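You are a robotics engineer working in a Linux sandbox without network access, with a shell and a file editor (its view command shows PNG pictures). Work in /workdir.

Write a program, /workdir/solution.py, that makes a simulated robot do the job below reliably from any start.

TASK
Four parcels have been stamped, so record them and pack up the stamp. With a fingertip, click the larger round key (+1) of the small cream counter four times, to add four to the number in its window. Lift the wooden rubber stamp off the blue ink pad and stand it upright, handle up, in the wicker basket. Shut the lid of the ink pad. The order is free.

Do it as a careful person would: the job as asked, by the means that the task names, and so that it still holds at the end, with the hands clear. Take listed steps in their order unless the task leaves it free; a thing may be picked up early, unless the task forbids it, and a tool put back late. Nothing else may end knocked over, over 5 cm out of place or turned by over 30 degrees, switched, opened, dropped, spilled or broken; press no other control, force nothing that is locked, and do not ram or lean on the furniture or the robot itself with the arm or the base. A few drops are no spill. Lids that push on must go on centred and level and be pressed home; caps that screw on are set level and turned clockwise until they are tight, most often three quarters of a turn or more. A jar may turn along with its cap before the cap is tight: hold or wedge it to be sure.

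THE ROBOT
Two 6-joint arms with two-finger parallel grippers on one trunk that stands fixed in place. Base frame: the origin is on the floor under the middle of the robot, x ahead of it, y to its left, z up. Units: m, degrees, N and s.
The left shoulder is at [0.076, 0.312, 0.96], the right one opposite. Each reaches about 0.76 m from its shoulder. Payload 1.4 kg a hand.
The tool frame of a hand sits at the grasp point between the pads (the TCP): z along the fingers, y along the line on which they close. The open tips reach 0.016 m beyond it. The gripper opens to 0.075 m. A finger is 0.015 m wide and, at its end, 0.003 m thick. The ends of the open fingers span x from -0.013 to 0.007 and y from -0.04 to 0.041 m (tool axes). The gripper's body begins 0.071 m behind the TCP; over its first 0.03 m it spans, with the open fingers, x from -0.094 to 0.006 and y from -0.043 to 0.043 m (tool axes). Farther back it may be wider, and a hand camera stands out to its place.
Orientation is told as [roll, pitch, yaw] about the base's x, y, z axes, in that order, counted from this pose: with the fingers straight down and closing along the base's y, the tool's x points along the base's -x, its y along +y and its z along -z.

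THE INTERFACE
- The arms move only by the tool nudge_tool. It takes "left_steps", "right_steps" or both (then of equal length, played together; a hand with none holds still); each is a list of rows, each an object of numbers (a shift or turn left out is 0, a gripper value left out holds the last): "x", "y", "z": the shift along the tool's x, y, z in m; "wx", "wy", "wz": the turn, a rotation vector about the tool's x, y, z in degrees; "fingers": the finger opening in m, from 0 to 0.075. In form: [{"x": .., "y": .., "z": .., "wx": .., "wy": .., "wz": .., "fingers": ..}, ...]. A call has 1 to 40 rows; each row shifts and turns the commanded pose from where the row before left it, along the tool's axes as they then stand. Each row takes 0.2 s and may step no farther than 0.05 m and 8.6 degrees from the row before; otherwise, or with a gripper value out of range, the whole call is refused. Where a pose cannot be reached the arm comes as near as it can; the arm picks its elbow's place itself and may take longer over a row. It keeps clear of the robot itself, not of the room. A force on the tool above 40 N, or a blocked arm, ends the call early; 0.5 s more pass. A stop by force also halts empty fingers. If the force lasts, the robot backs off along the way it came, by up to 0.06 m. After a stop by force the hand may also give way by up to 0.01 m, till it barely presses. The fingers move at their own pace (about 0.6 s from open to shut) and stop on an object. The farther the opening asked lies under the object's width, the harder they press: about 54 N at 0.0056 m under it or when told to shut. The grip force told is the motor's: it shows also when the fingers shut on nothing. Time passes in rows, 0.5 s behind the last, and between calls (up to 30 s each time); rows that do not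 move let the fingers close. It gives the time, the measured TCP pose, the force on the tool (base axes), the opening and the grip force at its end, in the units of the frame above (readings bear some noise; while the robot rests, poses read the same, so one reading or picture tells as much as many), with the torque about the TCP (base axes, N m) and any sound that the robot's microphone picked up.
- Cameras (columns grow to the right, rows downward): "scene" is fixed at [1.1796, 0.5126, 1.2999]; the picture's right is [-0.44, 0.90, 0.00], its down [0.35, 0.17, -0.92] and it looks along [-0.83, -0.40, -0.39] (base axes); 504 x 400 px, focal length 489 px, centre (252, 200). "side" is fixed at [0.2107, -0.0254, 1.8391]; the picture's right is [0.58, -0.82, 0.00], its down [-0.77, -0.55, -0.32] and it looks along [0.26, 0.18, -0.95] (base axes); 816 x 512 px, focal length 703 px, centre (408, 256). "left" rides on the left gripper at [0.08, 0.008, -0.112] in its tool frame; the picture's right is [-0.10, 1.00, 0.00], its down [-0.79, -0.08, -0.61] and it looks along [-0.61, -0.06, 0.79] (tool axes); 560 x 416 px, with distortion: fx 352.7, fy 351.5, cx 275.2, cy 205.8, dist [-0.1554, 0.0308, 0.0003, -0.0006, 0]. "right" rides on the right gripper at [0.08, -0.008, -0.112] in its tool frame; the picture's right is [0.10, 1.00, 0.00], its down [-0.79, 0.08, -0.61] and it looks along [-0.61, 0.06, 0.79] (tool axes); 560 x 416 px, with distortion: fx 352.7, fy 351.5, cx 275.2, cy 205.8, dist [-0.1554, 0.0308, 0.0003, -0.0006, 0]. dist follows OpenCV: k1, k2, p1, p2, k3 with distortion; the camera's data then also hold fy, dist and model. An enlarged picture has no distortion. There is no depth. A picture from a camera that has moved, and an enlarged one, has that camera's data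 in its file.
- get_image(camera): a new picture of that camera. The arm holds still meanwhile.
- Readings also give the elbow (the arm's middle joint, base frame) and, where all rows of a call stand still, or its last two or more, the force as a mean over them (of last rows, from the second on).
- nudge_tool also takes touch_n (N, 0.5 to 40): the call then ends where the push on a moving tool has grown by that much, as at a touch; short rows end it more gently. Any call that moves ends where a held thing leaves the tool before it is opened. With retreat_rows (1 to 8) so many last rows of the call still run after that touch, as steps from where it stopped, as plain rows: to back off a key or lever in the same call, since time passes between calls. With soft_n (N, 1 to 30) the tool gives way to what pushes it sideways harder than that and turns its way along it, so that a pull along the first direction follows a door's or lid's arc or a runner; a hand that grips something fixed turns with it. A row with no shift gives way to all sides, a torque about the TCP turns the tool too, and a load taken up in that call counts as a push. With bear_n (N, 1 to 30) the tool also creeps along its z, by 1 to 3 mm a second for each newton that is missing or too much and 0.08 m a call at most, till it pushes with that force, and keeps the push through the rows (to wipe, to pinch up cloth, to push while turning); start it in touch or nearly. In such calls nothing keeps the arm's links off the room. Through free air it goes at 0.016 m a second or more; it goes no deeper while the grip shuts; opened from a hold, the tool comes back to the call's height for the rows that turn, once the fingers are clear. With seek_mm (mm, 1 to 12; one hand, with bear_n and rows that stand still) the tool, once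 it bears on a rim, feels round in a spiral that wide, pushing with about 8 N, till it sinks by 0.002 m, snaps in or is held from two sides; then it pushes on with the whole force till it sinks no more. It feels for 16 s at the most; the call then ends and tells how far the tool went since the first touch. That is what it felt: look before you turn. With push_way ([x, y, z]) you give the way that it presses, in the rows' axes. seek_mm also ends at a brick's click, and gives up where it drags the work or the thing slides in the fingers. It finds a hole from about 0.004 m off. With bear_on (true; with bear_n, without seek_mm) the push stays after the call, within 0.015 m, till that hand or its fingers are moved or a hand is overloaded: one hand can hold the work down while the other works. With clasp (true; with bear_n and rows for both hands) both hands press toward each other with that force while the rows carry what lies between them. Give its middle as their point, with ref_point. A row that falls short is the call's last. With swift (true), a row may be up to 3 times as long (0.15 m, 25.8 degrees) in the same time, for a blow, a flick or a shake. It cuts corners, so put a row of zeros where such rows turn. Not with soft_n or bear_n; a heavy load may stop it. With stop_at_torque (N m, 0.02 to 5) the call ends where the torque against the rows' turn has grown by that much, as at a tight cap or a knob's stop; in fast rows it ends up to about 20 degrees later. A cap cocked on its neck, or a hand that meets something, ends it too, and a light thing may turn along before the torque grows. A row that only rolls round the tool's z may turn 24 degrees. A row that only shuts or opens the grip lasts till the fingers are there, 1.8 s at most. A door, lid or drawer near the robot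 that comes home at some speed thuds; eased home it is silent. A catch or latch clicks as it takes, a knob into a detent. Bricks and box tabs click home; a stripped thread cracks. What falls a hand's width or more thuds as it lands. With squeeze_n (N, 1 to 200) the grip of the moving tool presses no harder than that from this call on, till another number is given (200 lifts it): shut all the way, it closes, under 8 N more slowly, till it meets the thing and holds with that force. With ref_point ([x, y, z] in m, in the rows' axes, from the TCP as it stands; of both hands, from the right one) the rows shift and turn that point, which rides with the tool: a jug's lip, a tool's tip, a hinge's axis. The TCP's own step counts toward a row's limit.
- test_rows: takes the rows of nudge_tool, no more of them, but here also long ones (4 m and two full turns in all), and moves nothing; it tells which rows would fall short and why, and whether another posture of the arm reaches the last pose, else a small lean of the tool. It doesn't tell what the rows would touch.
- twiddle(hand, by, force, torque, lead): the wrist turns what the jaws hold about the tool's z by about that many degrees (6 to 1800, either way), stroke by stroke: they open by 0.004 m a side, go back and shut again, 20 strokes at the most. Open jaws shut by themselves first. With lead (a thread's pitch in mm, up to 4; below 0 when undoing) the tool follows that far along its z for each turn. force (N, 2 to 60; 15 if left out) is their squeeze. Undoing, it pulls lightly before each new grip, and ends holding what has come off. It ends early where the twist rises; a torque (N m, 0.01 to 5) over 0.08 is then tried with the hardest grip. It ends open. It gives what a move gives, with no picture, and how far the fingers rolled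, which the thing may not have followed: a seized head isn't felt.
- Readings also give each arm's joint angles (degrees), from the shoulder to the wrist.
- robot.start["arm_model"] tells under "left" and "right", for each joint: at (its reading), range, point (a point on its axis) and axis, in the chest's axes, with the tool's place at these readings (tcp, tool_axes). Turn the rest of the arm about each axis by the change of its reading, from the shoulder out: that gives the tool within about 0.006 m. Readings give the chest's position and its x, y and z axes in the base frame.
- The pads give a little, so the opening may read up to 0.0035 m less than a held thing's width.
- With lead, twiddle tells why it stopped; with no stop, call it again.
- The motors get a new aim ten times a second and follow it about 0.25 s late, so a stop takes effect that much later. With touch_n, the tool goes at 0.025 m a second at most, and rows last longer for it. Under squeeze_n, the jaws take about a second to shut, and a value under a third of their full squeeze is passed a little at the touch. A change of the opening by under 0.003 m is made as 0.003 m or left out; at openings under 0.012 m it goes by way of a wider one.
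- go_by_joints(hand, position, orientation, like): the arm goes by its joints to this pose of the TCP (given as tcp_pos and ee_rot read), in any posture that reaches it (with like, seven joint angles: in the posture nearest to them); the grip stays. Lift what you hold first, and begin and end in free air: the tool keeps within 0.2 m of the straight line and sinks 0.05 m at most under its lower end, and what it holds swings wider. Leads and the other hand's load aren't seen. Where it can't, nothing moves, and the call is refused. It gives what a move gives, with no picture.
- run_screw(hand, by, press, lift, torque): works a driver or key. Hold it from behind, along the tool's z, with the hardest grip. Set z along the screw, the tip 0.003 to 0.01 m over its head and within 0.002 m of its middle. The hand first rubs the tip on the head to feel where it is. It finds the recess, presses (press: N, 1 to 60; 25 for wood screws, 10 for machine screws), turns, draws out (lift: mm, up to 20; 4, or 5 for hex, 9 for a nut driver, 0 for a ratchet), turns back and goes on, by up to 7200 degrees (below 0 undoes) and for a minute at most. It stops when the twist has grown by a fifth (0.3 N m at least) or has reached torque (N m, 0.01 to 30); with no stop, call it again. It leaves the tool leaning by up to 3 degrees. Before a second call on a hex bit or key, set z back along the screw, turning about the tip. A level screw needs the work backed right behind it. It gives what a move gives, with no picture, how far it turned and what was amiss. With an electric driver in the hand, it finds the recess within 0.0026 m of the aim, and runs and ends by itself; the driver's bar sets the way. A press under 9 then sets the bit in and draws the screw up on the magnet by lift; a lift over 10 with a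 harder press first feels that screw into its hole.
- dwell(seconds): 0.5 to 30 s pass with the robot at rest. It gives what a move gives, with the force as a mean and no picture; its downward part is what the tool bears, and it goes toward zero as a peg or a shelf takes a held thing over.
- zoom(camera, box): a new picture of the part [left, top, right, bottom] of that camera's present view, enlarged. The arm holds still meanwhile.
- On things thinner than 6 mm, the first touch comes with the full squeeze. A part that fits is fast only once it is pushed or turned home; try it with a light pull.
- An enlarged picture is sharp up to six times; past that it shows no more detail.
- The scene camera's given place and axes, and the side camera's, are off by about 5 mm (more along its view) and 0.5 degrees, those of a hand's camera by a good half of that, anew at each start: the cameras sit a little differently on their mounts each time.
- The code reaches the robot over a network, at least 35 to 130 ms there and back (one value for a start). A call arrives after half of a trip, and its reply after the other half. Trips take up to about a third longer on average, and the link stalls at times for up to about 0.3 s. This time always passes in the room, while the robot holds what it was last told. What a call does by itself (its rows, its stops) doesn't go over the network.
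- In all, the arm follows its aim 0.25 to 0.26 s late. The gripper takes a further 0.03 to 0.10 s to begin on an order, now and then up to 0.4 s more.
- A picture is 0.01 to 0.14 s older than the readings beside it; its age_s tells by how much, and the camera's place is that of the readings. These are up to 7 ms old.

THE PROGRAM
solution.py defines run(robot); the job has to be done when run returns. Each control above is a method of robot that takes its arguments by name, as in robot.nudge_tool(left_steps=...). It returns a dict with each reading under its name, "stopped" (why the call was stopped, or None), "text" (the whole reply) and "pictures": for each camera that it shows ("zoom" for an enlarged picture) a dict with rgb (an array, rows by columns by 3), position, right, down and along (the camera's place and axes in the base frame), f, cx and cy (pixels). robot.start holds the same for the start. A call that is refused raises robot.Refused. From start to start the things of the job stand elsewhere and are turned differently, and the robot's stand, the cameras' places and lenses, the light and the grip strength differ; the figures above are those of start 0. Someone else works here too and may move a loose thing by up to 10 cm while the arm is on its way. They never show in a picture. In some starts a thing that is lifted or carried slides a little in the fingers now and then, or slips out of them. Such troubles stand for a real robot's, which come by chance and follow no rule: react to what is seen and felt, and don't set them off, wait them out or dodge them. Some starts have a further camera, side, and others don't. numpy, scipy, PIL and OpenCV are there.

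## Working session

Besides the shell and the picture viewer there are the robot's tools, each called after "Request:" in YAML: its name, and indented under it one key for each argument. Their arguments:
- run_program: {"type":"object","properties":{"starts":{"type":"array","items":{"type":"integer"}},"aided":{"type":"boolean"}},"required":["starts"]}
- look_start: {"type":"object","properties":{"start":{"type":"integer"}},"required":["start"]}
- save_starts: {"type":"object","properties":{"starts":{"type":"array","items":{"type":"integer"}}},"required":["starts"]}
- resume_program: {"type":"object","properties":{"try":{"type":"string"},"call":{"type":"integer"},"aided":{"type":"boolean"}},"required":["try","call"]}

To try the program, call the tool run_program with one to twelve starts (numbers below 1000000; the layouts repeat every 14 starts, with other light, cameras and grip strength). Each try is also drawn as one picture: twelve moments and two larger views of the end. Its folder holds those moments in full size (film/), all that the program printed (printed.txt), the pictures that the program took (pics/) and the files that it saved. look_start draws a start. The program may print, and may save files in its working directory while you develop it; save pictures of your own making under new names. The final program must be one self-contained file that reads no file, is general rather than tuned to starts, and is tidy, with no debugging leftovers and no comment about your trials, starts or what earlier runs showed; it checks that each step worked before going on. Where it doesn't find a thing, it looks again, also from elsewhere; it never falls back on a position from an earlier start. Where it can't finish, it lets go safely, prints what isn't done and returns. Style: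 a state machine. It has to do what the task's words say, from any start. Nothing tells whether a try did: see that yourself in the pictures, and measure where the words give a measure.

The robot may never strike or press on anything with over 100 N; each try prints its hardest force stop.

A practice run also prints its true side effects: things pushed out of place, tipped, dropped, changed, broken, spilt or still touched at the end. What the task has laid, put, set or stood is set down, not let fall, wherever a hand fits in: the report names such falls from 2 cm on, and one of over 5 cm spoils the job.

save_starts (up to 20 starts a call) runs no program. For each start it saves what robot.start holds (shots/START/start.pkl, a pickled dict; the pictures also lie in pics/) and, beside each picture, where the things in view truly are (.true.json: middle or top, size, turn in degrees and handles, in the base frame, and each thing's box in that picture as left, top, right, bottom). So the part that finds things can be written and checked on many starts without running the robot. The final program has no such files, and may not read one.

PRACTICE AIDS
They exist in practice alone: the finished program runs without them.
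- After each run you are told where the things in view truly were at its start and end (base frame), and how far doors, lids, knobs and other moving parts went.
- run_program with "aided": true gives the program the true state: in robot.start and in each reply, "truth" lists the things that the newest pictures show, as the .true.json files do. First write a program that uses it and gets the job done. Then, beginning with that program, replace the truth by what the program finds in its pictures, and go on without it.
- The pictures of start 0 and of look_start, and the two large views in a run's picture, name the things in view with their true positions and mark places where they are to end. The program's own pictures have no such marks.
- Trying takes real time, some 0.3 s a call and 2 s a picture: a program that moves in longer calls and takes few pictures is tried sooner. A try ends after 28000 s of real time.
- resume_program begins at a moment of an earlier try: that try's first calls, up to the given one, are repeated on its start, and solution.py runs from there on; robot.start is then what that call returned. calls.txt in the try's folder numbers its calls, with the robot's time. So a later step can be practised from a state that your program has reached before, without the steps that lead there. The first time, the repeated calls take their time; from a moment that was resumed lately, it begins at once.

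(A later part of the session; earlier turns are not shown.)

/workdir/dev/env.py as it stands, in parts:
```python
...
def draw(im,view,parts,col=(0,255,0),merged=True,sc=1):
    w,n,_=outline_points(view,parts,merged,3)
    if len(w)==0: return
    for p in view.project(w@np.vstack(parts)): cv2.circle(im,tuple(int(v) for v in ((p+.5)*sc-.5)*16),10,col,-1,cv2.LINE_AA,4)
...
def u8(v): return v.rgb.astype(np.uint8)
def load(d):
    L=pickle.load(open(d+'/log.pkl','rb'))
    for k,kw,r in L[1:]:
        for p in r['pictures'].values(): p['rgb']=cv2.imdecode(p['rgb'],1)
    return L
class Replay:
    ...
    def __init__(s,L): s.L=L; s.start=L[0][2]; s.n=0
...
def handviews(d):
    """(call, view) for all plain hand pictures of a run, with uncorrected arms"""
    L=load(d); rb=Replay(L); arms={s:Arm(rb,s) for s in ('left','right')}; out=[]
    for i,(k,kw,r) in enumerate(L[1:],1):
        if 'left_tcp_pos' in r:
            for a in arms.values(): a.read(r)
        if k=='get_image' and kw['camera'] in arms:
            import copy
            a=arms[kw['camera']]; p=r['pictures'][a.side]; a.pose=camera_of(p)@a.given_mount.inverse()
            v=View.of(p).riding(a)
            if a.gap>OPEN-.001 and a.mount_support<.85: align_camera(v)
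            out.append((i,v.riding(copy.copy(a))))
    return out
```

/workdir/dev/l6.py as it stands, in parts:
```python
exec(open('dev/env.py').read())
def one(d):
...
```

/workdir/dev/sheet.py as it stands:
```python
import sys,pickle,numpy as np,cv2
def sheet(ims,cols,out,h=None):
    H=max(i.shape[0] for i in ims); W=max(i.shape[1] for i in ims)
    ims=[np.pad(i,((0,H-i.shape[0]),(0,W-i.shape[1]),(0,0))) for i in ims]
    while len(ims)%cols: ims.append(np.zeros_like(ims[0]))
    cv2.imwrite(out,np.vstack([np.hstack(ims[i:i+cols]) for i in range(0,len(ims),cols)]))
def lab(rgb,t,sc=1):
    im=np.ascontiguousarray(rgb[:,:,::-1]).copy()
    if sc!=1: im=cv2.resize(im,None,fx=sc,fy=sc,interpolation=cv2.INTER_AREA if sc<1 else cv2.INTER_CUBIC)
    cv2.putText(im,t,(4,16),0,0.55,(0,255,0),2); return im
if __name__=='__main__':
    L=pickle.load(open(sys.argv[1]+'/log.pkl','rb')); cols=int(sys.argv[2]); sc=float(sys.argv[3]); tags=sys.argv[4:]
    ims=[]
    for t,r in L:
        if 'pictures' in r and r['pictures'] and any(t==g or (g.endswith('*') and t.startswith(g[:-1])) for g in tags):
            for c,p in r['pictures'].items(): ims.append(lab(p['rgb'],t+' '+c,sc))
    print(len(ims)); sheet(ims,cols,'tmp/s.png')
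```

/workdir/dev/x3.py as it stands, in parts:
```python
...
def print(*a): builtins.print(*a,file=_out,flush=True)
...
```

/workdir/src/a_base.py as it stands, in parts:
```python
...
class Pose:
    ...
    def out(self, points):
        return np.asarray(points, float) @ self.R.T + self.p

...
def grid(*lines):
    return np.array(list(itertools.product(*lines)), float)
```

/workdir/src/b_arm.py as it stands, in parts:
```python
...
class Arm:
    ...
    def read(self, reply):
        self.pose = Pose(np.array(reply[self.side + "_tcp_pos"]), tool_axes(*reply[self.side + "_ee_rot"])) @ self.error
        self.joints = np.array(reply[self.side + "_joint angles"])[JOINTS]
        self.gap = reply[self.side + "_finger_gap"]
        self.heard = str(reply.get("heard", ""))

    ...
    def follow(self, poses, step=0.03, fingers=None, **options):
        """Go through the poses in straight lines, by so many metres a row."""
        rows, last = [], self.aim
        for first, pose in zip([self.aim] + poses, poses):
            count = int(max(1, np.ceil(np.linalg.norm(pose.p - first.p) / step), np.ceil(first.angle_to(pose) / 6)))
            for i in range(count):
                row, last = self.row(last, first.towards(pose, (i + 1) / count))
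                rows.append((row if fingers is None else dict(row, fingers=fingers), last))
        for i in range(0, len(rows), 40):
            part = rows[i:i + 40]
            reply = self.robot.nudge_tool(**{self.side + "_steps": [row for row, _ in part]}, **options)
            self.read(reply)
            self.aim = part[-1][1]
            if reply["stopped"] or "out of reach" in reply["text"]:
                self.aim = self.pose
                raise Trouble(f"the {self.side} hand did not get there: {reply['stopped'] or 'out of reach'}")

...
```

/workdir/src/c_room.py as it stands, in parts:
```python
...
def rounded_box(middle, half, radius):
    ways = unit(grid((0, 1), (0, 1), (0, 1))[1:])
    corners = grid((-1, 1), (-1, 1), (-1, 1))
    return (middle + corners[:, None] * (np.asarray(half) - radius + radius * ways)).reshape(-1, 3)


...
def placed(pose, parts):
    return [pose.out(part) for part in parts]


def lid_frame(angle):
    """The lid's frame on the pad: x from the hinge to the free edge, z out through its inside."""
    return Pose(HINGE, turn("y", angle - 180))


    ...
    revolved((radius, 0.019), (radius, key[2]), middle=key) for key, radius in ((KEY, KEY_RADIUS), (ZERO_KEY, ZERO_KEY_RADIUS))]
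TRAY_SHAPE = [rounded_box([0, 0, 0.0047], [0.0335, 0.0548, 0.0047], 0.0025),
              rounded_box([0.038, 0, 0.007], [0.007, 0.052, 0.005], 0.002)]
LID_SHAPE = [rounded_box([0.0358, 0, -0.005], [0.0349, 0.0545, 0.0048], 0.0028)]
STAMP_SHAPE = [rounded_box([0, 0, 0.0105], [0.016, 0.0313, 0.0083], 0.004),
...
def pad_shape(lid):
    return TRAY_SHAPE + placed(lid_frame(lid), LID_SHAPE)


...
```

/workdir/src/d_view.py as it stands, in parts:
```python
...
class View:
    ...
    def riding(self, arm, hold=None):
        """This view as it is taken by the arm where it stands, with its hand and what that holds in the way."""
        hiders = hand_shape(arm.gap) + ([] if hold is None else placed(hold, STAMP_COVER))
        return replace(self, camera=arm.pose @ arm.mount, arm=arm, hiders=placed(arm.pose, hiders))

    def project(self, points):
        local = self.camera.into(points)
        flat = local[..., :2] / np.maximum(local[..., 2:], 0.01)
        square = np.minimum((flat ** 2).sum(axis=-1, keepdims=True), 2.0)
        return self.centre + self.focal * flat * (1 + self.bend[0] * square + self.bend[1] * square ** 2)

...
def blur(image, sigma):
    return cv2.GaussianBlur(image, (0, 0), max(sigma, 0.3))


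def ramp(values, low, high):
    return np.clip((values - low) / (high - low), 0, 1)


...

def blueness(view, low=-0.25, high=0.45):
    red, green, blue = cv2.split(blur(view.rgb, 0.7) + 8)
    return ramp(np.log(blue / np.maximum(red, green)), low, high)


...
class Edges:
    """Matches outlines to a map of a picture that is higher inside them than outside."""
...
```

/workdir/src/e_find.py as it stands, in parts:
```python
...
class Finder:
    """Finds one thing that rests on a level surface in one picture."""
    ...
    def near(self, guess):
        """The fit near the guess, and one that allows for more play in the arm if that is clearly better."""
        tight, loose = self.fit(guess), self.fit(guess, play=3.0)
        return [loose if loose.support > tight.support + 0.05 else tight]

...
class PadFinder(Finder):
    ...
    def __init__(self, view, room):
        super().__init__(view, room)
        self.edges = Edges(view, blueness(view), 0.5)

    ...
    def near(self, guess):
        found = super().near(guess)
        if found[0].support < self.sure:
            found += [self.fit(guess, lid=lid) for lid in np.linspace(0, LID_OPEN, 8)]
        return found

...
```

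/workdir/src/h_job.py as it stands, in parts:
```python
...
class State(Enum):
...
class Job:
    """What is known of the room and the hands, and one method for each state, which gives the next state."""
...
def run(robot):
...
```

```bash
cd /workdir; for s in 207 206 0 12 3 1; do echo "== $s"; sed -n '/SET_STAMP/,$p' runs/022_start$s/notes.txt | grep -v "TRUE\|spot\|hold knob\|PARK\|FIND_COUNTER" | cut -c1-190 | sed 's/lid of the ink pad/lid/; s/tilt None//g; s/now None//g'; done
```

```text
== 207
SET_STAMP call 36 t 46.3 cpu 5.8
   SPY before bear 44 rubber stamp [626.0, -215.0, 828.0] tilt 0  |
   bear 1 steps 0.3
   SPY after bear 47 rubber stamp [626.0, -215.0, 827.0] tilt 1  |
CHECK_STAMP call 49 t 57.8 cpu 6.2
  51 r stamp sup 0.76 [ 635.2 -210.6  788. ] yaw -14  err [ 0.   0.  -0.4] [-1.  -1.4  0.6] grip-knob [  7.2  -0.6 -99.6]
   SPY checked 52 rubber stamp [627.0, -215.0, 827.0] tilt 0  |
CHECK_LID call 52 t 59.2 cpu 6.5
  55 l pad sup 1.00 [534.6  54.2 780. ] yaw -2 lid 104.6 err [-0.5 -0.  -1.8] [-0.6 -2.7  0.2] 
   SPY lid 56 lid [581.0, 53.0, 822.0]  now 105.1 | ink pad [530.0, 53.0, 786.0] tilt 0  |
SHUT_LID call 56 t 67.7 cpu 6.8
   plan left [ 35.  -22.5  35. ]
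  59 l pad sup 0.98 [536.6  59.2 780. ] yaw -1 lid 105.4 err [-0.2 -0.  -1.4] [-0.5 -2.9  0.1] 
CHECK_LID call 63 t 83.9 cpu 8.9
  65 l pad sup 0.88 [536.5  55.3 780. ] yaw -1 lid 60.3 err [-0.3 -0.  -1.6] [-1.1 -3.2  0.3] 
   SPY lid 66 lid [553.0, 54.0, 823.0]  now 61.4 | ink pad [529.0, 54.0, 786.0] tilt 0  |
SHUT_LID call 66 t 86.5 cpu 9.2
   plan left [ 25.  -23.8  20. ]
  69 l pad sup 0.86 [537.2  58.5 780. ] yaw -1 lid 59.5 err [-0.2 -0.  -1.2] [-0.7 -2.6  0.2] 
   heard 72 thud
   SPY before bear 75 lid [529.0, 54.0, 795.0]  now -0.0 | ink pad [529.0, 54.0, 786.0] tilt 0  |
   bear 1 steps 0.3
   SPY after bear 78 lid [530.0, 53.0, 794.0]  now -0.0 | ink pad [530.0, 53.0, 786.0] tilt 0  |
CHECK_LID call 79 t 100.8 cpu 10.6
  81 l pad sup 0.63 [541.7  54.  780. ] yaw -1 lid 0.5 err [-0.2 -0.  -1.5] [-1.  -3.3  0.2] 
   SPY lid 82 lid [530.0, 53.0, 795.0]  now -0.0 | ink pad [530.0, 53.0, 786.0] tilt 0  |
END call 83 t 108.2 cpu 11.6
== 206
SET_STAMP call 25 t 43.0 cpu 4.3
   SPY before bear 33 rubber stamp [511.0, -302.0, 832.0] tilt 4  |
   bear 2 steps 4.1
   SPY after bear 37 rubber stamp [511.0, -303.0, 828.0] tilt 4  |
CHECK_STAMP call 39 t 56.0 cpu 4.7
  41 r stamp sup 0.88 [ 517.8 -301.   788. ] yaw -66  err [-0.9  0.  -3.2] [ 0.3 -1.8 -0.1] grip-knob [  -1.8   -4.4 -109.1]
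   SPY checked 42 rubber stamp [510.0, -300.0, 827.0] tilt 0  |
CHECK_LID call 42 t 58.2 cpu 4.9
  45 l pad sup 0.98 [476.3  58.5 780. ] yaw 0 lid 104.9 err [1.5 0.1 4.1] [-0.7  5.1  0.2] 
   SPY lid 46 lid [531.0, 68.0, 822.0]  now 105.1 | ink pad [480.0, 68.0, 786.0] tilt 0  |
SHUT_LID call 46 t 65.6 cpu 5.1
   plan left [ 20.  -28.1   0. ]
  49 l pad sup 1.00 [482.6  56.9 780. ] yaw 1 lid 105.3 err [ 9.6 -0.  19. ] [-0.   8.2 -0.1] 
CHECK_LID call 56 t 84.5 cpu 5.9
  58 l pad sup 0.74 [472.4  70.5 780. ] yaw -0 lid 64.9 err [10.  0. 20.] [-1.7  5.4  0.4] 
   SPY lid 59 lid [510.0, 68.0, 825.0]  now 71.1 | ink pad [480.0, 68.0, 786.0] tilt 0  |
SHUT_LID call 59 t 85.8 cpu 6.8
   plan left [ 15.  -27.1   0. ]
  62 l pad sup 0.84 [478.   70.7 780. ] yaw -0 lid 66.2 err [ 7.8 -0.2 14. ] [-2.   4.9  0.6] 
   SPY before bear 69 lid [480.0, 68.0, 797.0]  now 3.6 | ink pad [480.0, 68.0, 786.0] tilt 0  |
   bear 1 steps 1.8
   SPY after bear 72 lid [480.0, 68.0, 796.0]  now 2.4 | ink pad [480.0, 68.0, 786.0] tilt 0  |
CHECK_LID call 73 t 100.9 cpu 7.2
  75 l pad sup 0.94 [505.2  66.1 780. ] yaw -0 lid -0.4 err [ 7.2 -0.5 11.3] [-5.5 -1.2  1.7] 
   SPY lid 76 lid [480.0, 68.0, 796.0]  now 2.3 | ink pad [480.0, 68.0, 786.0] tilt 0  |
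END call 77 t 106.8 cpu 7.5
== 0
SET_STAMP call 23 t 38.5 cpu 4.6
   in_hand failed
   SPY before bear 31 rubber stamp [579.0, -181.0, 831.0] tilt 2  |
   bear 2 steps 3.6
   SPY after bear 35 rubber stamp [580.0, -181.0, 828.0] tilt 2  |
CHECK_STAMP call 37 t 51.9 cpu 5.0
  39 r stamp sup 0.84 [ 586.7 -177.6  788. ] yaw -21  err [ 1. -0. -1.] [-0.6 -1.4 -0.2] grip-knob [   0.3    3.4 -111.8]
   SPY checked 40 rubber stamp [578.0, -181.0, 827.0] tilt 0  |
CHECK_LID call 40 t 54.4 cpu 5.3
  43 l pad sup 0.99 [581.7  24.5 780. ] yaw -0 lid 106.0 err [0.1 0.  0.2] [-0.7  1.5  0.3] 
   SPY lid 44 lid [633.0, 30.0, 822.0]  now 105.1 | ink pad [582.0, 30.0, 786.0] tilt 0  |
SHUT_LID call 44 t 63.7 cpu 5.6
   plan left [ 50.  -26.3   0. ]
  47 l pad sup 0.94 [583.9  32.8 780. ] yaw -2 lid 107.0 err [2.8 0.1 2.3] [-1.3  2.   1.1] 
CHECK_LID call 52 t 84.0 cpu 8.5
  54 l pad sup 0.85 [582.7  25.1 780. ] yaw -0 lid 56.8 err [ 1.6  0.  -0. ] [-0.9  0.8  0.9] 
   SPY lid 55 lid [603.0, 30.0, 822.0]  now 58.0 | ink pad [581.0, 30.0, 786.0] tilt 0  |
SHUT_LID call 55 t 87.0 cpu 8.7
   plan left [ 30.  -23.2  35. ]
  58 l pad sup 0.77 [576.6  27.6 780. ] yaw 1 lid -1.5 err [ 0.9  0.  -1.3] [-0.1 -0.3  0.4] 
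   SPY before bear 65 lid [603.0, 30.0, 822.0]  now 58.2 | ink pad [582.0, 30.0, 786.0] tilt 0  |
   bear 1 steps 0.5
   SPY after bear 68 lid [605.0, 30.0, 823.0]  now 58.6 | ink pad [583.0, 30.0, 786.0] tilt 0  |
CHECK_LID call 69 t 102.0 cpu 10.8
  71 l pad sup 0.86 [583.2  26.9 780. ] yaw -2 lid 57.6 err [ 1.4  0.1 -0.4] [-1.2  1.3  0.9] 
   SPY lid 72 lid [605.0, 30.0, 823.0]  now 58.6 | ink pad [583.0, 30.0, 786.0] tilt 0  |
SHUT_LID call 72 t 103.8 cpu 11.5
   plan left [ 30.  -23.1  35. ]
  75 l pad sup 0.78 [586.8  28.2 780. ] yaw -1 lid 56.0 err [ 1.5  0.1 -0.1] [-0.8  1.4  0.7] 
   heard 79 thud
   SPY before bear 82 lid [585.0, 29.0, 794.0]  now -0.0 | ink pad [585.0, 29.0, 786.0] tilt 0  |
   bear 1 steps 0.3
   SPY after bear 85 lid [587.0, 28.0, 794.0]  now -0.0 | ink pad [587.0, 28.0, 786.0] tilt 0  |
CHECK_LID call 86 t 119.8 cpu 13.6
  88 l pad sup 0.93 [600.5  27.1 780. ] yaw -2 lid 1.0 err [1.8 0.1 0.5] [-3.2 -1.3  1.8] 
   SPY lid 89 lid [586.0, 29.0, 795.0]  now -0.0 | ink pad [586.0, 29.0, 786.0] tilt 0  |
END call 90 t 127.2 cpu 13.8
== 12
SET_STAMP call 26 t 41.6 cpu 5.0
   SPY before bear 36 rubber stamp [598.0, -299.0, 831.0] tilt 0  |
   bear 1 steps 1.8
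   SPY after bear 39 rubber stamp [599.0, -299.0, 829.0] tilt 0  |
CHECK_STAMP call 41 t 55.1 cpu 5.4
  43 r stamp sup 0.88 [ 609.4 -296.8  788. ] yaw 3  err [-1.1 -0.  -3.3] [-0.1 -1.5  0.2] grip-knob [   1.2    1.4 -107. ]
   SPY checked 44 rubber stamp [600.0, -299.0, 827.0] tilt 0  |
CHECK_LID call 44 t 57.3 cpu 5.7
  47 l pad sup 0.99 [531.3   6.3 780. ] yaw -1 lid 105.8 err [-0.5  0.  -1.4] [ 1.7 -0.9 -0.6] 
   SPY lid 48 lid [581.0, 12.0, 822.0]  now 105.1 | ink pad [530.0, 12.0, 786.0] tilt 0  |
SHUT_LID call 48 t 66.3 cpu 6.0
   plan left [ 40.  -28.4  20. ]
  51 l pad sup 0.96 [533.8  10.1 780. ] yaw -1 lid 105.9 err [-0.2  0.  -1.1] [ 1.2 -0.5 -0.2] 
CHECK_LID call 56 t 85.1 cpu 8.4
  58 l pad sup 0.84 [532.    6.7 780. ] yaw -1 lid 58.6 err [-0.3  0.  -1.4] [ 1.5 -1.2 -0.3] 
   SPY lid 59 lid [552.0, 12.0, 823.0]  now 59.4 | ink pad [530.0, 12.0, 786.0] tilt 0  |
SHUT_LID call 59 t 87.9 cpu 8.6
   plan left [ 25. -27.  35.]
  62 l pad sup 0.75 [532.2   7.8 780. ] yaw -0 lid 58.9 err [-0.   0.  -0.8] [ 1.7 -1.3 -0.4] 
   heard 68 thud
   SPY before bear 71 lid [530.0, 12.0, 794.0]  now -0.0 | ink pad [530.0, 12.0, 786.0] tilt 0  |
   bear 1 steps 0.3
   SPY after bear 74 lid [530.0, 12.0, 794.0]  now -0.0 | ink pad [530.0, 12.0, 786.0] tilt 0  |
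CHECK_LID call 75 t 105.1 cpu 10.4
  77 l pad sup 0.76 [558.4  -9.1 780. ] yaw -1 lid -1.5 err [ -4.6  -0.  -16.1] [-0.2 -4.1  0.2] 
  79 l pad sup 0.77 [556.4  -5.3 780. ] yaw -1 lid -2.0 err [ -4.5  -0.  -15.9] [-0.4 -3.7  0.3] 
   SPY lid 80 lid [530.0, 12.0, 795.0]  now -0.0 | ink pad [530.0, 12.0, 786.0] tilt 0  |
END call 81 t 115.4 cpu 12.3
== 3
SET_STAMP call 26 t 38.9 cpu 4.7
   SPY before bear 34 rubber stamp [461.0, -175.0, 833.0] tilt 2  |
   bear 3 steps 5.4
   SPY after bear 39 rubber stamp [466.0, -173.0, 828.0] tilt 2  |
CHECK_STAMP call 41 t 54.1 cpu 5.1
  43 r stamp sup 0.87 [ 475.7 -165.3  788. ] yaw -44  err [-0.8 -0.1 -3.4] [-1.1 -1.8  0.5] grip-knob [   3.3   -7.9 -115.7]
   SPY checked 44 rubber stamp [468.0, -171.0, 827.0] tilt 0  |
CHECK_LID call 44 t 56.3 cpu 5.3
  47 l pad sup 0.97 [509.4  27.6 780. ] yaw 5 lid 106.5 err [-0.  -0.  -0.2] [-0.6 -0.   0.2] 
   SPY lid 48 lid [560.0, 29.0, 822.0]  now 105.1 | ink pad [509.0, 29.0, 786.0] tilt 0  |
SHUT_LID call 48 t 64.3 cpu 5.6
   plan left [ 30.  -27.3  20. ]
  51 l pad sup 0.94 [512.4  24.1 780. ] yaw 5 lid 106.1 err [0.8 0.1 1.3] [-1.9 -0.   0.9] 
CHECK_LID call 55 t 82.5 cpu 7.2
  57 l pad sup 0.92 [513.9  30.6 780. ] yaw 5 lid 54.9 err [ 0.1 -0.  -1.2] [-2.3 -0.9  1.1] 
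   SPY lid 58 lid [529.0, 30.0, 822.0]  now 55.0 | ink pad [509.0, 30.0, 786.0] tilt 0  |
SHUT_LID call 58 t 84.6 cpu 7.4
   plan left [ 20.  -26.8  20. ]
  61 l pad sup 0.80 [517.9  29.  780. ] yaw 4 lid 54.5 err [ 0.  -0.1 -1.3] [-2.6 -1.6  1.2] 
   heard 64 thud
   SPY before bear 67 lid [509.0, 29.0, 794.0]  now -0.0 | ink pad [509.0, 29.0, 786.0] tilt 0  |
   bear 1 steps 0.3
   SPY after bear 70 lid [509.0, 29.0, 794.0]  now -0.0 | ink pad [509.0, 29.0, 786.0] tilt 0  |
CHECK_LID call 71 t 99.1 cpu 8.2
  73 l pad sup 0.77 [547.7  30.6 780. ] yaw 4 lid 2.1 err [-0.3 -0.2 -2.8] [-6.2 -6.7  2.4] 
   SPY lid 74 lid [509.0, 29.0, 795.0]  now -0.0 | ink pad [509.0, 29.0, 786.0] tilt 0  |
END call 75 t 107.1 cpu 9.1
== 1
SET_STAMP call 22 t 32.1 cpu 4.6
   SPY before bear 28 rubber stamp [398.0, -358.0, 831.0] tilt 1  |
   bear 2 steps 3.7
   SPY after bear 32 rubber stamp [400.0, -358.0, 827.0] tilt 1  |
CHECK_STAMP call 34 t 43.1 cpu 5.0
  36 r stamp sup 0.84 [ 410.9 -359.1  788. ] yaw -38  err [-0.8  0.1 -3.5] [ 0.8 -2.7 -0.3] grip-knob [   1.4    1.2 -105.5]
   SPY checked 37 rubber stamp [400.0, -358.0, 827.0] tilt 0  |
CHECK_LID call 37 t 44.3 cpu 5.3
  39 r pad sup 0.98 [ 433.7 -121.3  780. ] yaw -2 lid 104.6 err [-0.1  0.  -0.9] [ 1.4 -1.  -0.4] 
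   SPY lid 40 lid [481.0, -116.0, 822.0]  now 105.1 | ink pad [430.0, -117.0, 786.0] tilt 0  |
SHUT_LID call 40 t 47.2 cpu 5.5
   plan right [15.  23.4  0. ]
  43 r pad sup 0.99 [ 434.5 -119.   780. ] yaw -2 lid 104.7 err [ 0.1 -0.  -0. ] [ 2.1 -1.1 -0.6] 
CHECK_LID call 47 t 61.8 cpu 5.7
  49 r pad sup 0.89 [ 435.5 -119.3  780. ] yaw -2 lid 56.8 err [ 0.   0.  -0.3] [ 1.7 -1.9 -0.5] 
   SPY lid 50 lid [451.0, -117.0, 823.0]  now 58.5 | ink pad [429.0, -117.0, 786.0] tilt 0  |
SHUT_LID call 50 t 63.0 cpu 6.0
   plan right [15.  23.5  0. ]
  53 r pad sup 0.81 [ 438.5 -121.3  780. ] yaw -2 lid 58.1 err [ 0.2 -0.   0.4] [ 2.4 -2.9 -0.7] 
   heard 57 thud
   SPY before bear 59 lid [429.0, -117.0, 794.0]  now -0.0 | ink pad [429.0, -117.0, 786.0] tilt 0  |
   bear 1 steps 0.4
   SPY after bear 62 lid [429.0, -117.0, 794.0]  now -0.0 | ink pad [429.0, -117.0, 786.0] tilt 0  |
CHECK_LID call 63 t 76.7 cpu 6.3
  65 r pad sup 0.79 [ 472.9 -123.1  780. ] yaw -3 lid 15.1 err [-0.1  0.2 -2.6] [ 5.1 -8.6 -1.4] 
  67 r pad sup 0.77 [ 481.5 -122.   780. ] yaw -3 lid 2.7 err [-0.1  0.2 -2. ] [  6.  -11.4  -1.7] 
   SPY lid 68 lid [429.0, -117.0, 795.0]  now -0.0 | ink pad [429.0, -117.0, 786.0] tilt 0  |
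END call 69 t 85.5 cpu 8.0
```

```bash
cd /workdir && cat > dev/l8.py <<'E'
# replay aided spy runs; collect (view, room before, truth lid) for every pad measure after the stamp
exec(open('dev/env.py').read())
def one(d):
    L=load(d); out=[]
    L2=[L[0]]; idx=[0]
    for i,(k,kw,r) in enumerate(L[1:],1):   # drop the spy's pictures
        spy=k=='get_image' and (kw['camera']=='scene' or (i+1<len(L) and L[i+1][0]=='get_image' and L[i+1][1]['camera']=='scene' and L[i-1][0]=='nudge_tool' and len(list(L[i-1][1].values())[0])<=12 and i in SP))
        if not spy: L2.append(L[i]); idx.append(i)
    rb=Replay(L2)
    n0=Job.note; f0=Job.finder; last=[None]
    def finder(s,name,view): last[0]=view.riding(__import__('copy').copy(s.arm)); return f0(s,name,view)
    def note(s,name,seen):
        if name=='pad' and s.stamp_packed:
            v=last[0]; v.arm.robot=None
            out.append((d[4:].replace('_start','-'),idx[rb.n],v,replace(s.room),seen,L2[rb.n][2]['T']['lid of the ink pad']['now']))
        return n0(s,name,seen)
    Job.note=note; Job.finder=finder; Job.find_counter=lambda s:State.PARK
    try: run(rb)
    except Exception as e: print(d,repr(e))
    Job.note=n0; Job.finder=f0
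    return out
def go(d):
    global SP
    SP={int(l.split('bear')[1].split()[0])-1 for l in open(d+'/notes.txt') if 'SPY' in l and 'bear' in l}
    return one(d)
with Pool(2) as p: R=sum(p.map(go,sorted(glob.glob(sys.argv[1]))),[])
pickle.dump(R,open('tmp/pviews.pkl','wb')); print(len(R))
E
cat > dev/l9.py <<'E'
exec(open('dev/env.py').read())
R=pickle.load(open('tmp/pviews.pkl','rb')); ims=[]
lo,hi=float(sys.argv[1]),float(sys.argv[2])
for d,n,v,room,seen,true in R:
    if not lo<=true<=hi: continue
    im=u8(v).copy()
    if seen: draw(im,v,placed(seen.error@seen.pose,pad_shape(seen.lid)))
    c=v.project(room.pad.out([0,0,.02])); x0=int(np.clip(c[0]-160,0,240)); y0=int(np.clip(c[1]-120,0,176))
    ims.append(lab(im[y0:y0+240,x0:x0+320],f'{d[5:]} {n} {true:.0f} {seen.lid:.0f}',1))
sheet(ims,int(sys.argv[3]),'tmp/s.png')
E
export OMP_NUM_THREADS=1 OPENBLAS_NUM_THREADS=1; python3 dev/l8.py 'runs/022_*'; python3 dev/l9.py -5 80 5
```

```text
Not done: 0 instead of 4 have been added to the counter.
Not done: 0 instead of 4 have been added to the counter.
Not done: 0 instead of 4 have been added to the counter.
Not done: 0 instead of 4 have been added to the counter.
Not done: 0 instead of 4 have been added to the counter.
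Not done: 0 instead of 4 have been added to the counter.
34
```

View /workdir/tmp/s.png

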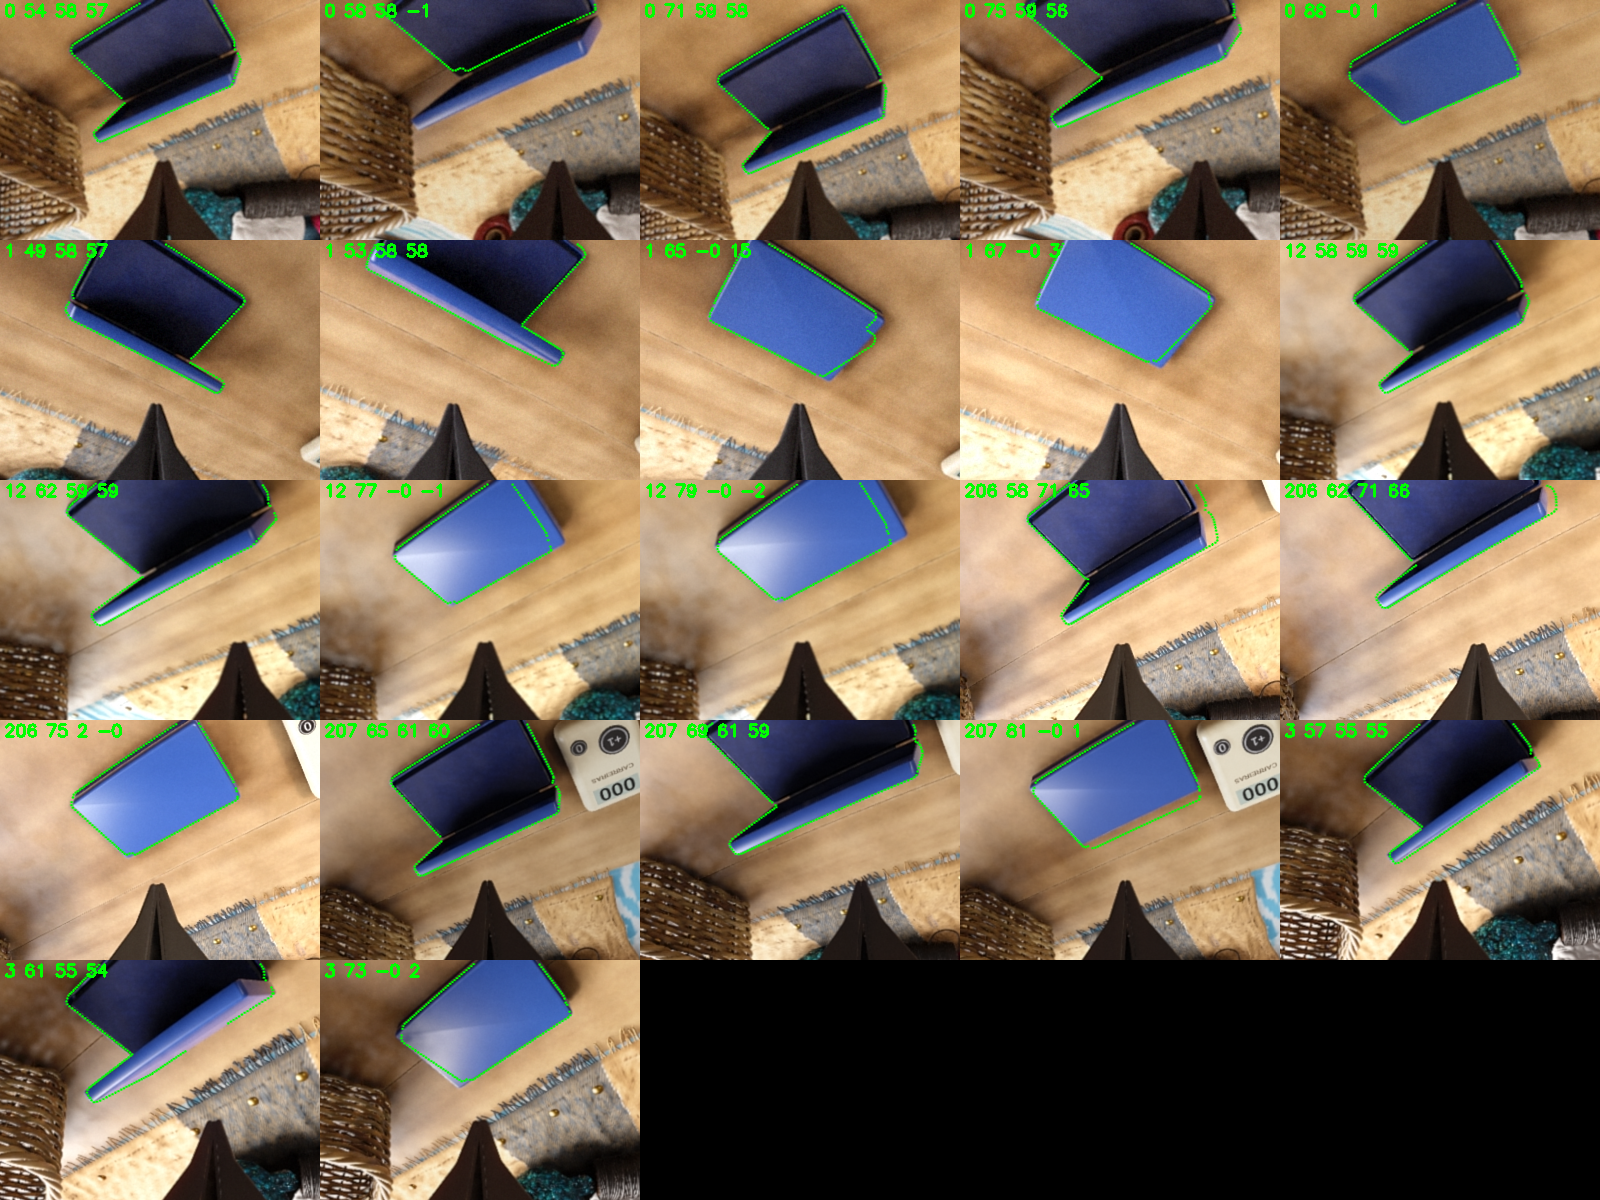

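```bash
cd /workdir && cat > dev/l10.py <<'E'
exec(open('dev/env.py').read())
R=pickle.load(open('tmp/pviews.pkl','rb'))
T0=list(TRAY_SHAPE); b0=blueness
def mk(block,mp):
    global pad_shape
    def ps(lid):
        parts=[T0[0]]+placed(lid_frame(lid),LID_SHAPE)
        if block=='old': parts.append(T0[1])
        if block=='span': parts.append(np.vstack([grid([.033],(-.052,.052),(.002,.009)),lid_frame(lid).out(grid([.002],(-.052,.052),(-.001,-.009)))]))
        return parts
    pad_shape=ps
    def init(s,view,room):
        Finder.__init__(s,view,room)
        red,green,blue=cv2.split(blur(view.rgb,.7)+8); x=np.log(blue/np.maximum(red,green))
        if mp==0: s.edges=Edges(view,b0(view),.5)
        if mp==1: s.edges=Edges(view,.6*ramp(x,-.4,-.05)+.4*ramp(x,0,.45),.4)
        if mp==2: s.edges=Edges(view,ramp(x,-.4,.2),.4)
        if mp==3: s.edges=Edges(view,ramp(x,-.5,.45),.3)
    PadFinder.__init__=init
def one(a):
    mk(*a); rows=[]
    for d,n,v,room,seen,true in R:
        f=PadFinder(v,room); r=Finder.near(f,room.pad) if abs(room.lid-true)<12 else None
        if r is None: continue
        r=r[0]; rows.append((true,r.support,r.lid-true,np.linalg.norm(r.pose.p-room.pad.p)*1000,Rotation.from_matrix(r.error.R).magnitude()*57.3))
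    A=np.array(rows); s=f'{a}'
    for lo,hi in ((-5,10),(10,80),(80,120)):
        B=A[(A[:,0]>lo)&(A[:,0]<hi)]; s+=f' | n{len(B)} sup {B[:,1].mean():.2f}/{B[:,1].min():.2f} lid {B[:,2].mean():.1f}/{np.abs(B[:,2]).max():.1f} d {np.median(B[:,3]):.0f} lean {np.median(B[:,4]):.1f}'
    return s
with Pool(2) as p: print('\n'.join(p.map(one,list(itertools.product(('old','none','span'),range(4))))))
E
export OMP_NUM_THREADS=1 OPENBLAS_NUM_THREADS=1; time python3 dev/l10.py
```

```text
('old', 0) | n7 sup 0.79/0.63 lid -0.7/2.7 d 24 lean 3.5 | n13 sup 0.81/0.60 lid -2.2/10.9 d 4 lean 0.7 | n12 sup 0.98/0.94 lid 0.5/1.9 d 6 lean 1.6
('old', 1) | n7 sup 0.79/0.50 lid 0.4/3.4 d 18 lean 4.7 | n13 sup 0.90/0.79 lid -1.3/4.5 d 4 lean 0.7 | n12 sup 0.97/0.93 lid 0.2/1.9 d 6 lean 1.7
('old', 2) | n7 sup 0.81/0.62 lid 0.6/3.2 d 25 lean 5.2 | n13 sup 0.90/0.79 lid -1.4/4.3 d 4 lean 0.7 | n12 sup 0.98/0.95 lid 0.3/2.0 d 6 lean 1.8
('old', 3) | n7 sup 0.83/0.76 lid 0.4/3.0 d 18 lean 4.8 | n13 sup 0.89/0.76 lid -1.8/6.6 d 4 lean 0.7 | n12 sup 0.99/0.95 lid 0.3/1.8 d 6 lean 1.6
('none', 0) | n7 sup 0.89/0.77 lid 0.0/3.5 d 19 lean 3.3 | n13 sup 0.77/0.65 lid -1.6/5.8 d 5 lean 0.7 | n12 sup 0.85/0.77 lid 0.5/1.9 d 6 lean 1.5
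('none', 1) | n7 sup 0.93/0.79 lid 0.1/3.1 d 12 lean 2.2 | n13 sup 0.81/0.69 lid -1.6/5.2 d 6 lean 0.9 | n12 sup 0.83/0.76 lid 0.2/1.9 d 6 lean 1.7
('none', 2) | n7 sup 0.95/0.86 lid 0.2/3.3 d 13 lean 2.1 | n13 sup 0.85/0.73 lid -1.3/3.2 d 5 lean 0.6 | n12 sup 0.81/0.71 lid 0.3/2.0 d 6 lean 1.8
('none', 3) | n7 sup 0.93/0.85 lid 0.5/3.3 d 13 lean 2.3 | n13 sup 0.87/0.73 lid -1.6/5.4 d 5 lean 0.9 | n12 sup 0.87/0.79 lid 0.4/1.8 d 6 lean 1.5
('span', 0) | n7 sup 0.94/0.91 lid -0.5/3.4 d 6 lean 0.7 | n13 sup 0.82/0.69 lid -1.8/7.7 d 4 lean 0.7 | n12 sup 0.98/0.94 lid 0.5/1.9 d 6 lean 1.6
('span', 1) | n7 sup 0.95/0.91 lid -0.1/2.9 d 4 lean 1.1 | n13 sup 0.86/0.63 lid -1.6/5.3 d 4 lean 0.6 | n12 sup 0.97/0.93 lid 0.2/1.9 d 6 lean 1.7
('span', 2) | n7 sup 0.96/0.91 lid -0.3/3.5 d 5 lean 1.1 | n13 sup 0.87/0.77 lid -1.8/6.0 d 4 lean 0.5 | n12 sup 0.98/0.95 lid 0.3/2.0 d 6 lean 1.8
('span', 3) | n7 sup 0.97/0.93 lid -0.2/3.1 d 4 lean 1.0 | n13 sup 0.88/0.75 lid -1.6/5.8 d 4 lean 0.8 | n12 sup 0.99/0.96 lid 0.3/1.8 d 6 lean 1.6
real	0m30.014s
user	0m54.986s
sys	0m3.349s
```

```bash
cd /workdir && python3 - <<'E'
s=open('src/c_room.py').read()
s=s.replace('''TRAY_SHAPE = [rounded_box([0, 0, 0.0047], [0.0335, 0.0548, 0.0047], 0.0025),
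              rounded_box([0.038, 0, 0.007], [0.007, 0.052, 0.005], 0.002)]
''','''TRAY_SHAPE = [rounded_box([0, 0, 0.0047], [0.0335, 0.0548, 0.0047], 0.0025)]
''')
s=s.replace('''    return TRAY_SHAPE + placed(lid_frame(lid), LID_SHAPE)
''','''    frame, ends = lid_frame(lid), (-0.052, 0.052)
    joint = np.vstack([grid([0.033], ends, (0.002, 0.009)), frame.out(grid([0.002], ends, (-0.001, -0.009)))])
    return TRAY_SHAPE + placed(frame, LID_SHAPE) + [joint]
''')
open('src/c_room.py','w').write(s)
s=open('src/d_view.py').read()
s=s.replace("def blueness(view, low=-0.25, high=0.45):","def blueness(view, low, high):")
open('src/d_view.py','w').write(s)
s=open('src/e_find.py').read()
s=s.replace("Edges(view, blueness(view), 0.5)","Edges(view, blueness(view, -0.5, 0.45), 0.3)")
open('src/e_find.py','w').write(s)
E
cat > dev/l11.py <<'E'
exec(open('dev/env.py').read())
R=pickle.load(open('tmp/pviews.pkl','rb')); ims=[]
for d,n,v,room,seen,true in R:
    if not 10<true<80 or abs(room.lid-true)>12: continue
    f=PadFinder(v,room); r=Finder.near(f,room.pad)[0]
    c=v.project(r.error.out(r.pose.out([0.01,0,.03]))); x0=int(np.clip(c[0]-150,0,260)); y0=int(np.clip(c[1]-100,0,216))
    im=cv2.resize(u8(v),None,fx=1.7,fy=1.7); draw(im,v,placed(r.error@r.pose,pad_shape(r.lid)),sc=1.7)
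    ims.append(lab(im[int(y0*1.7):int(y0*1.7)+340,int(x0*1.7):int(x0*1.7)+510],f'{d[5:]} {n} {true:.0f} {r.lid:.0f} {r.support:.2f}',1))
sheet(ims[:12],3,'tmp/s.png')
E
export OMP_NUM_THREADS=1 OPENBLAS_NUM_THREADS=1; python3 dev/l11.py
```

```text
(no output)
```

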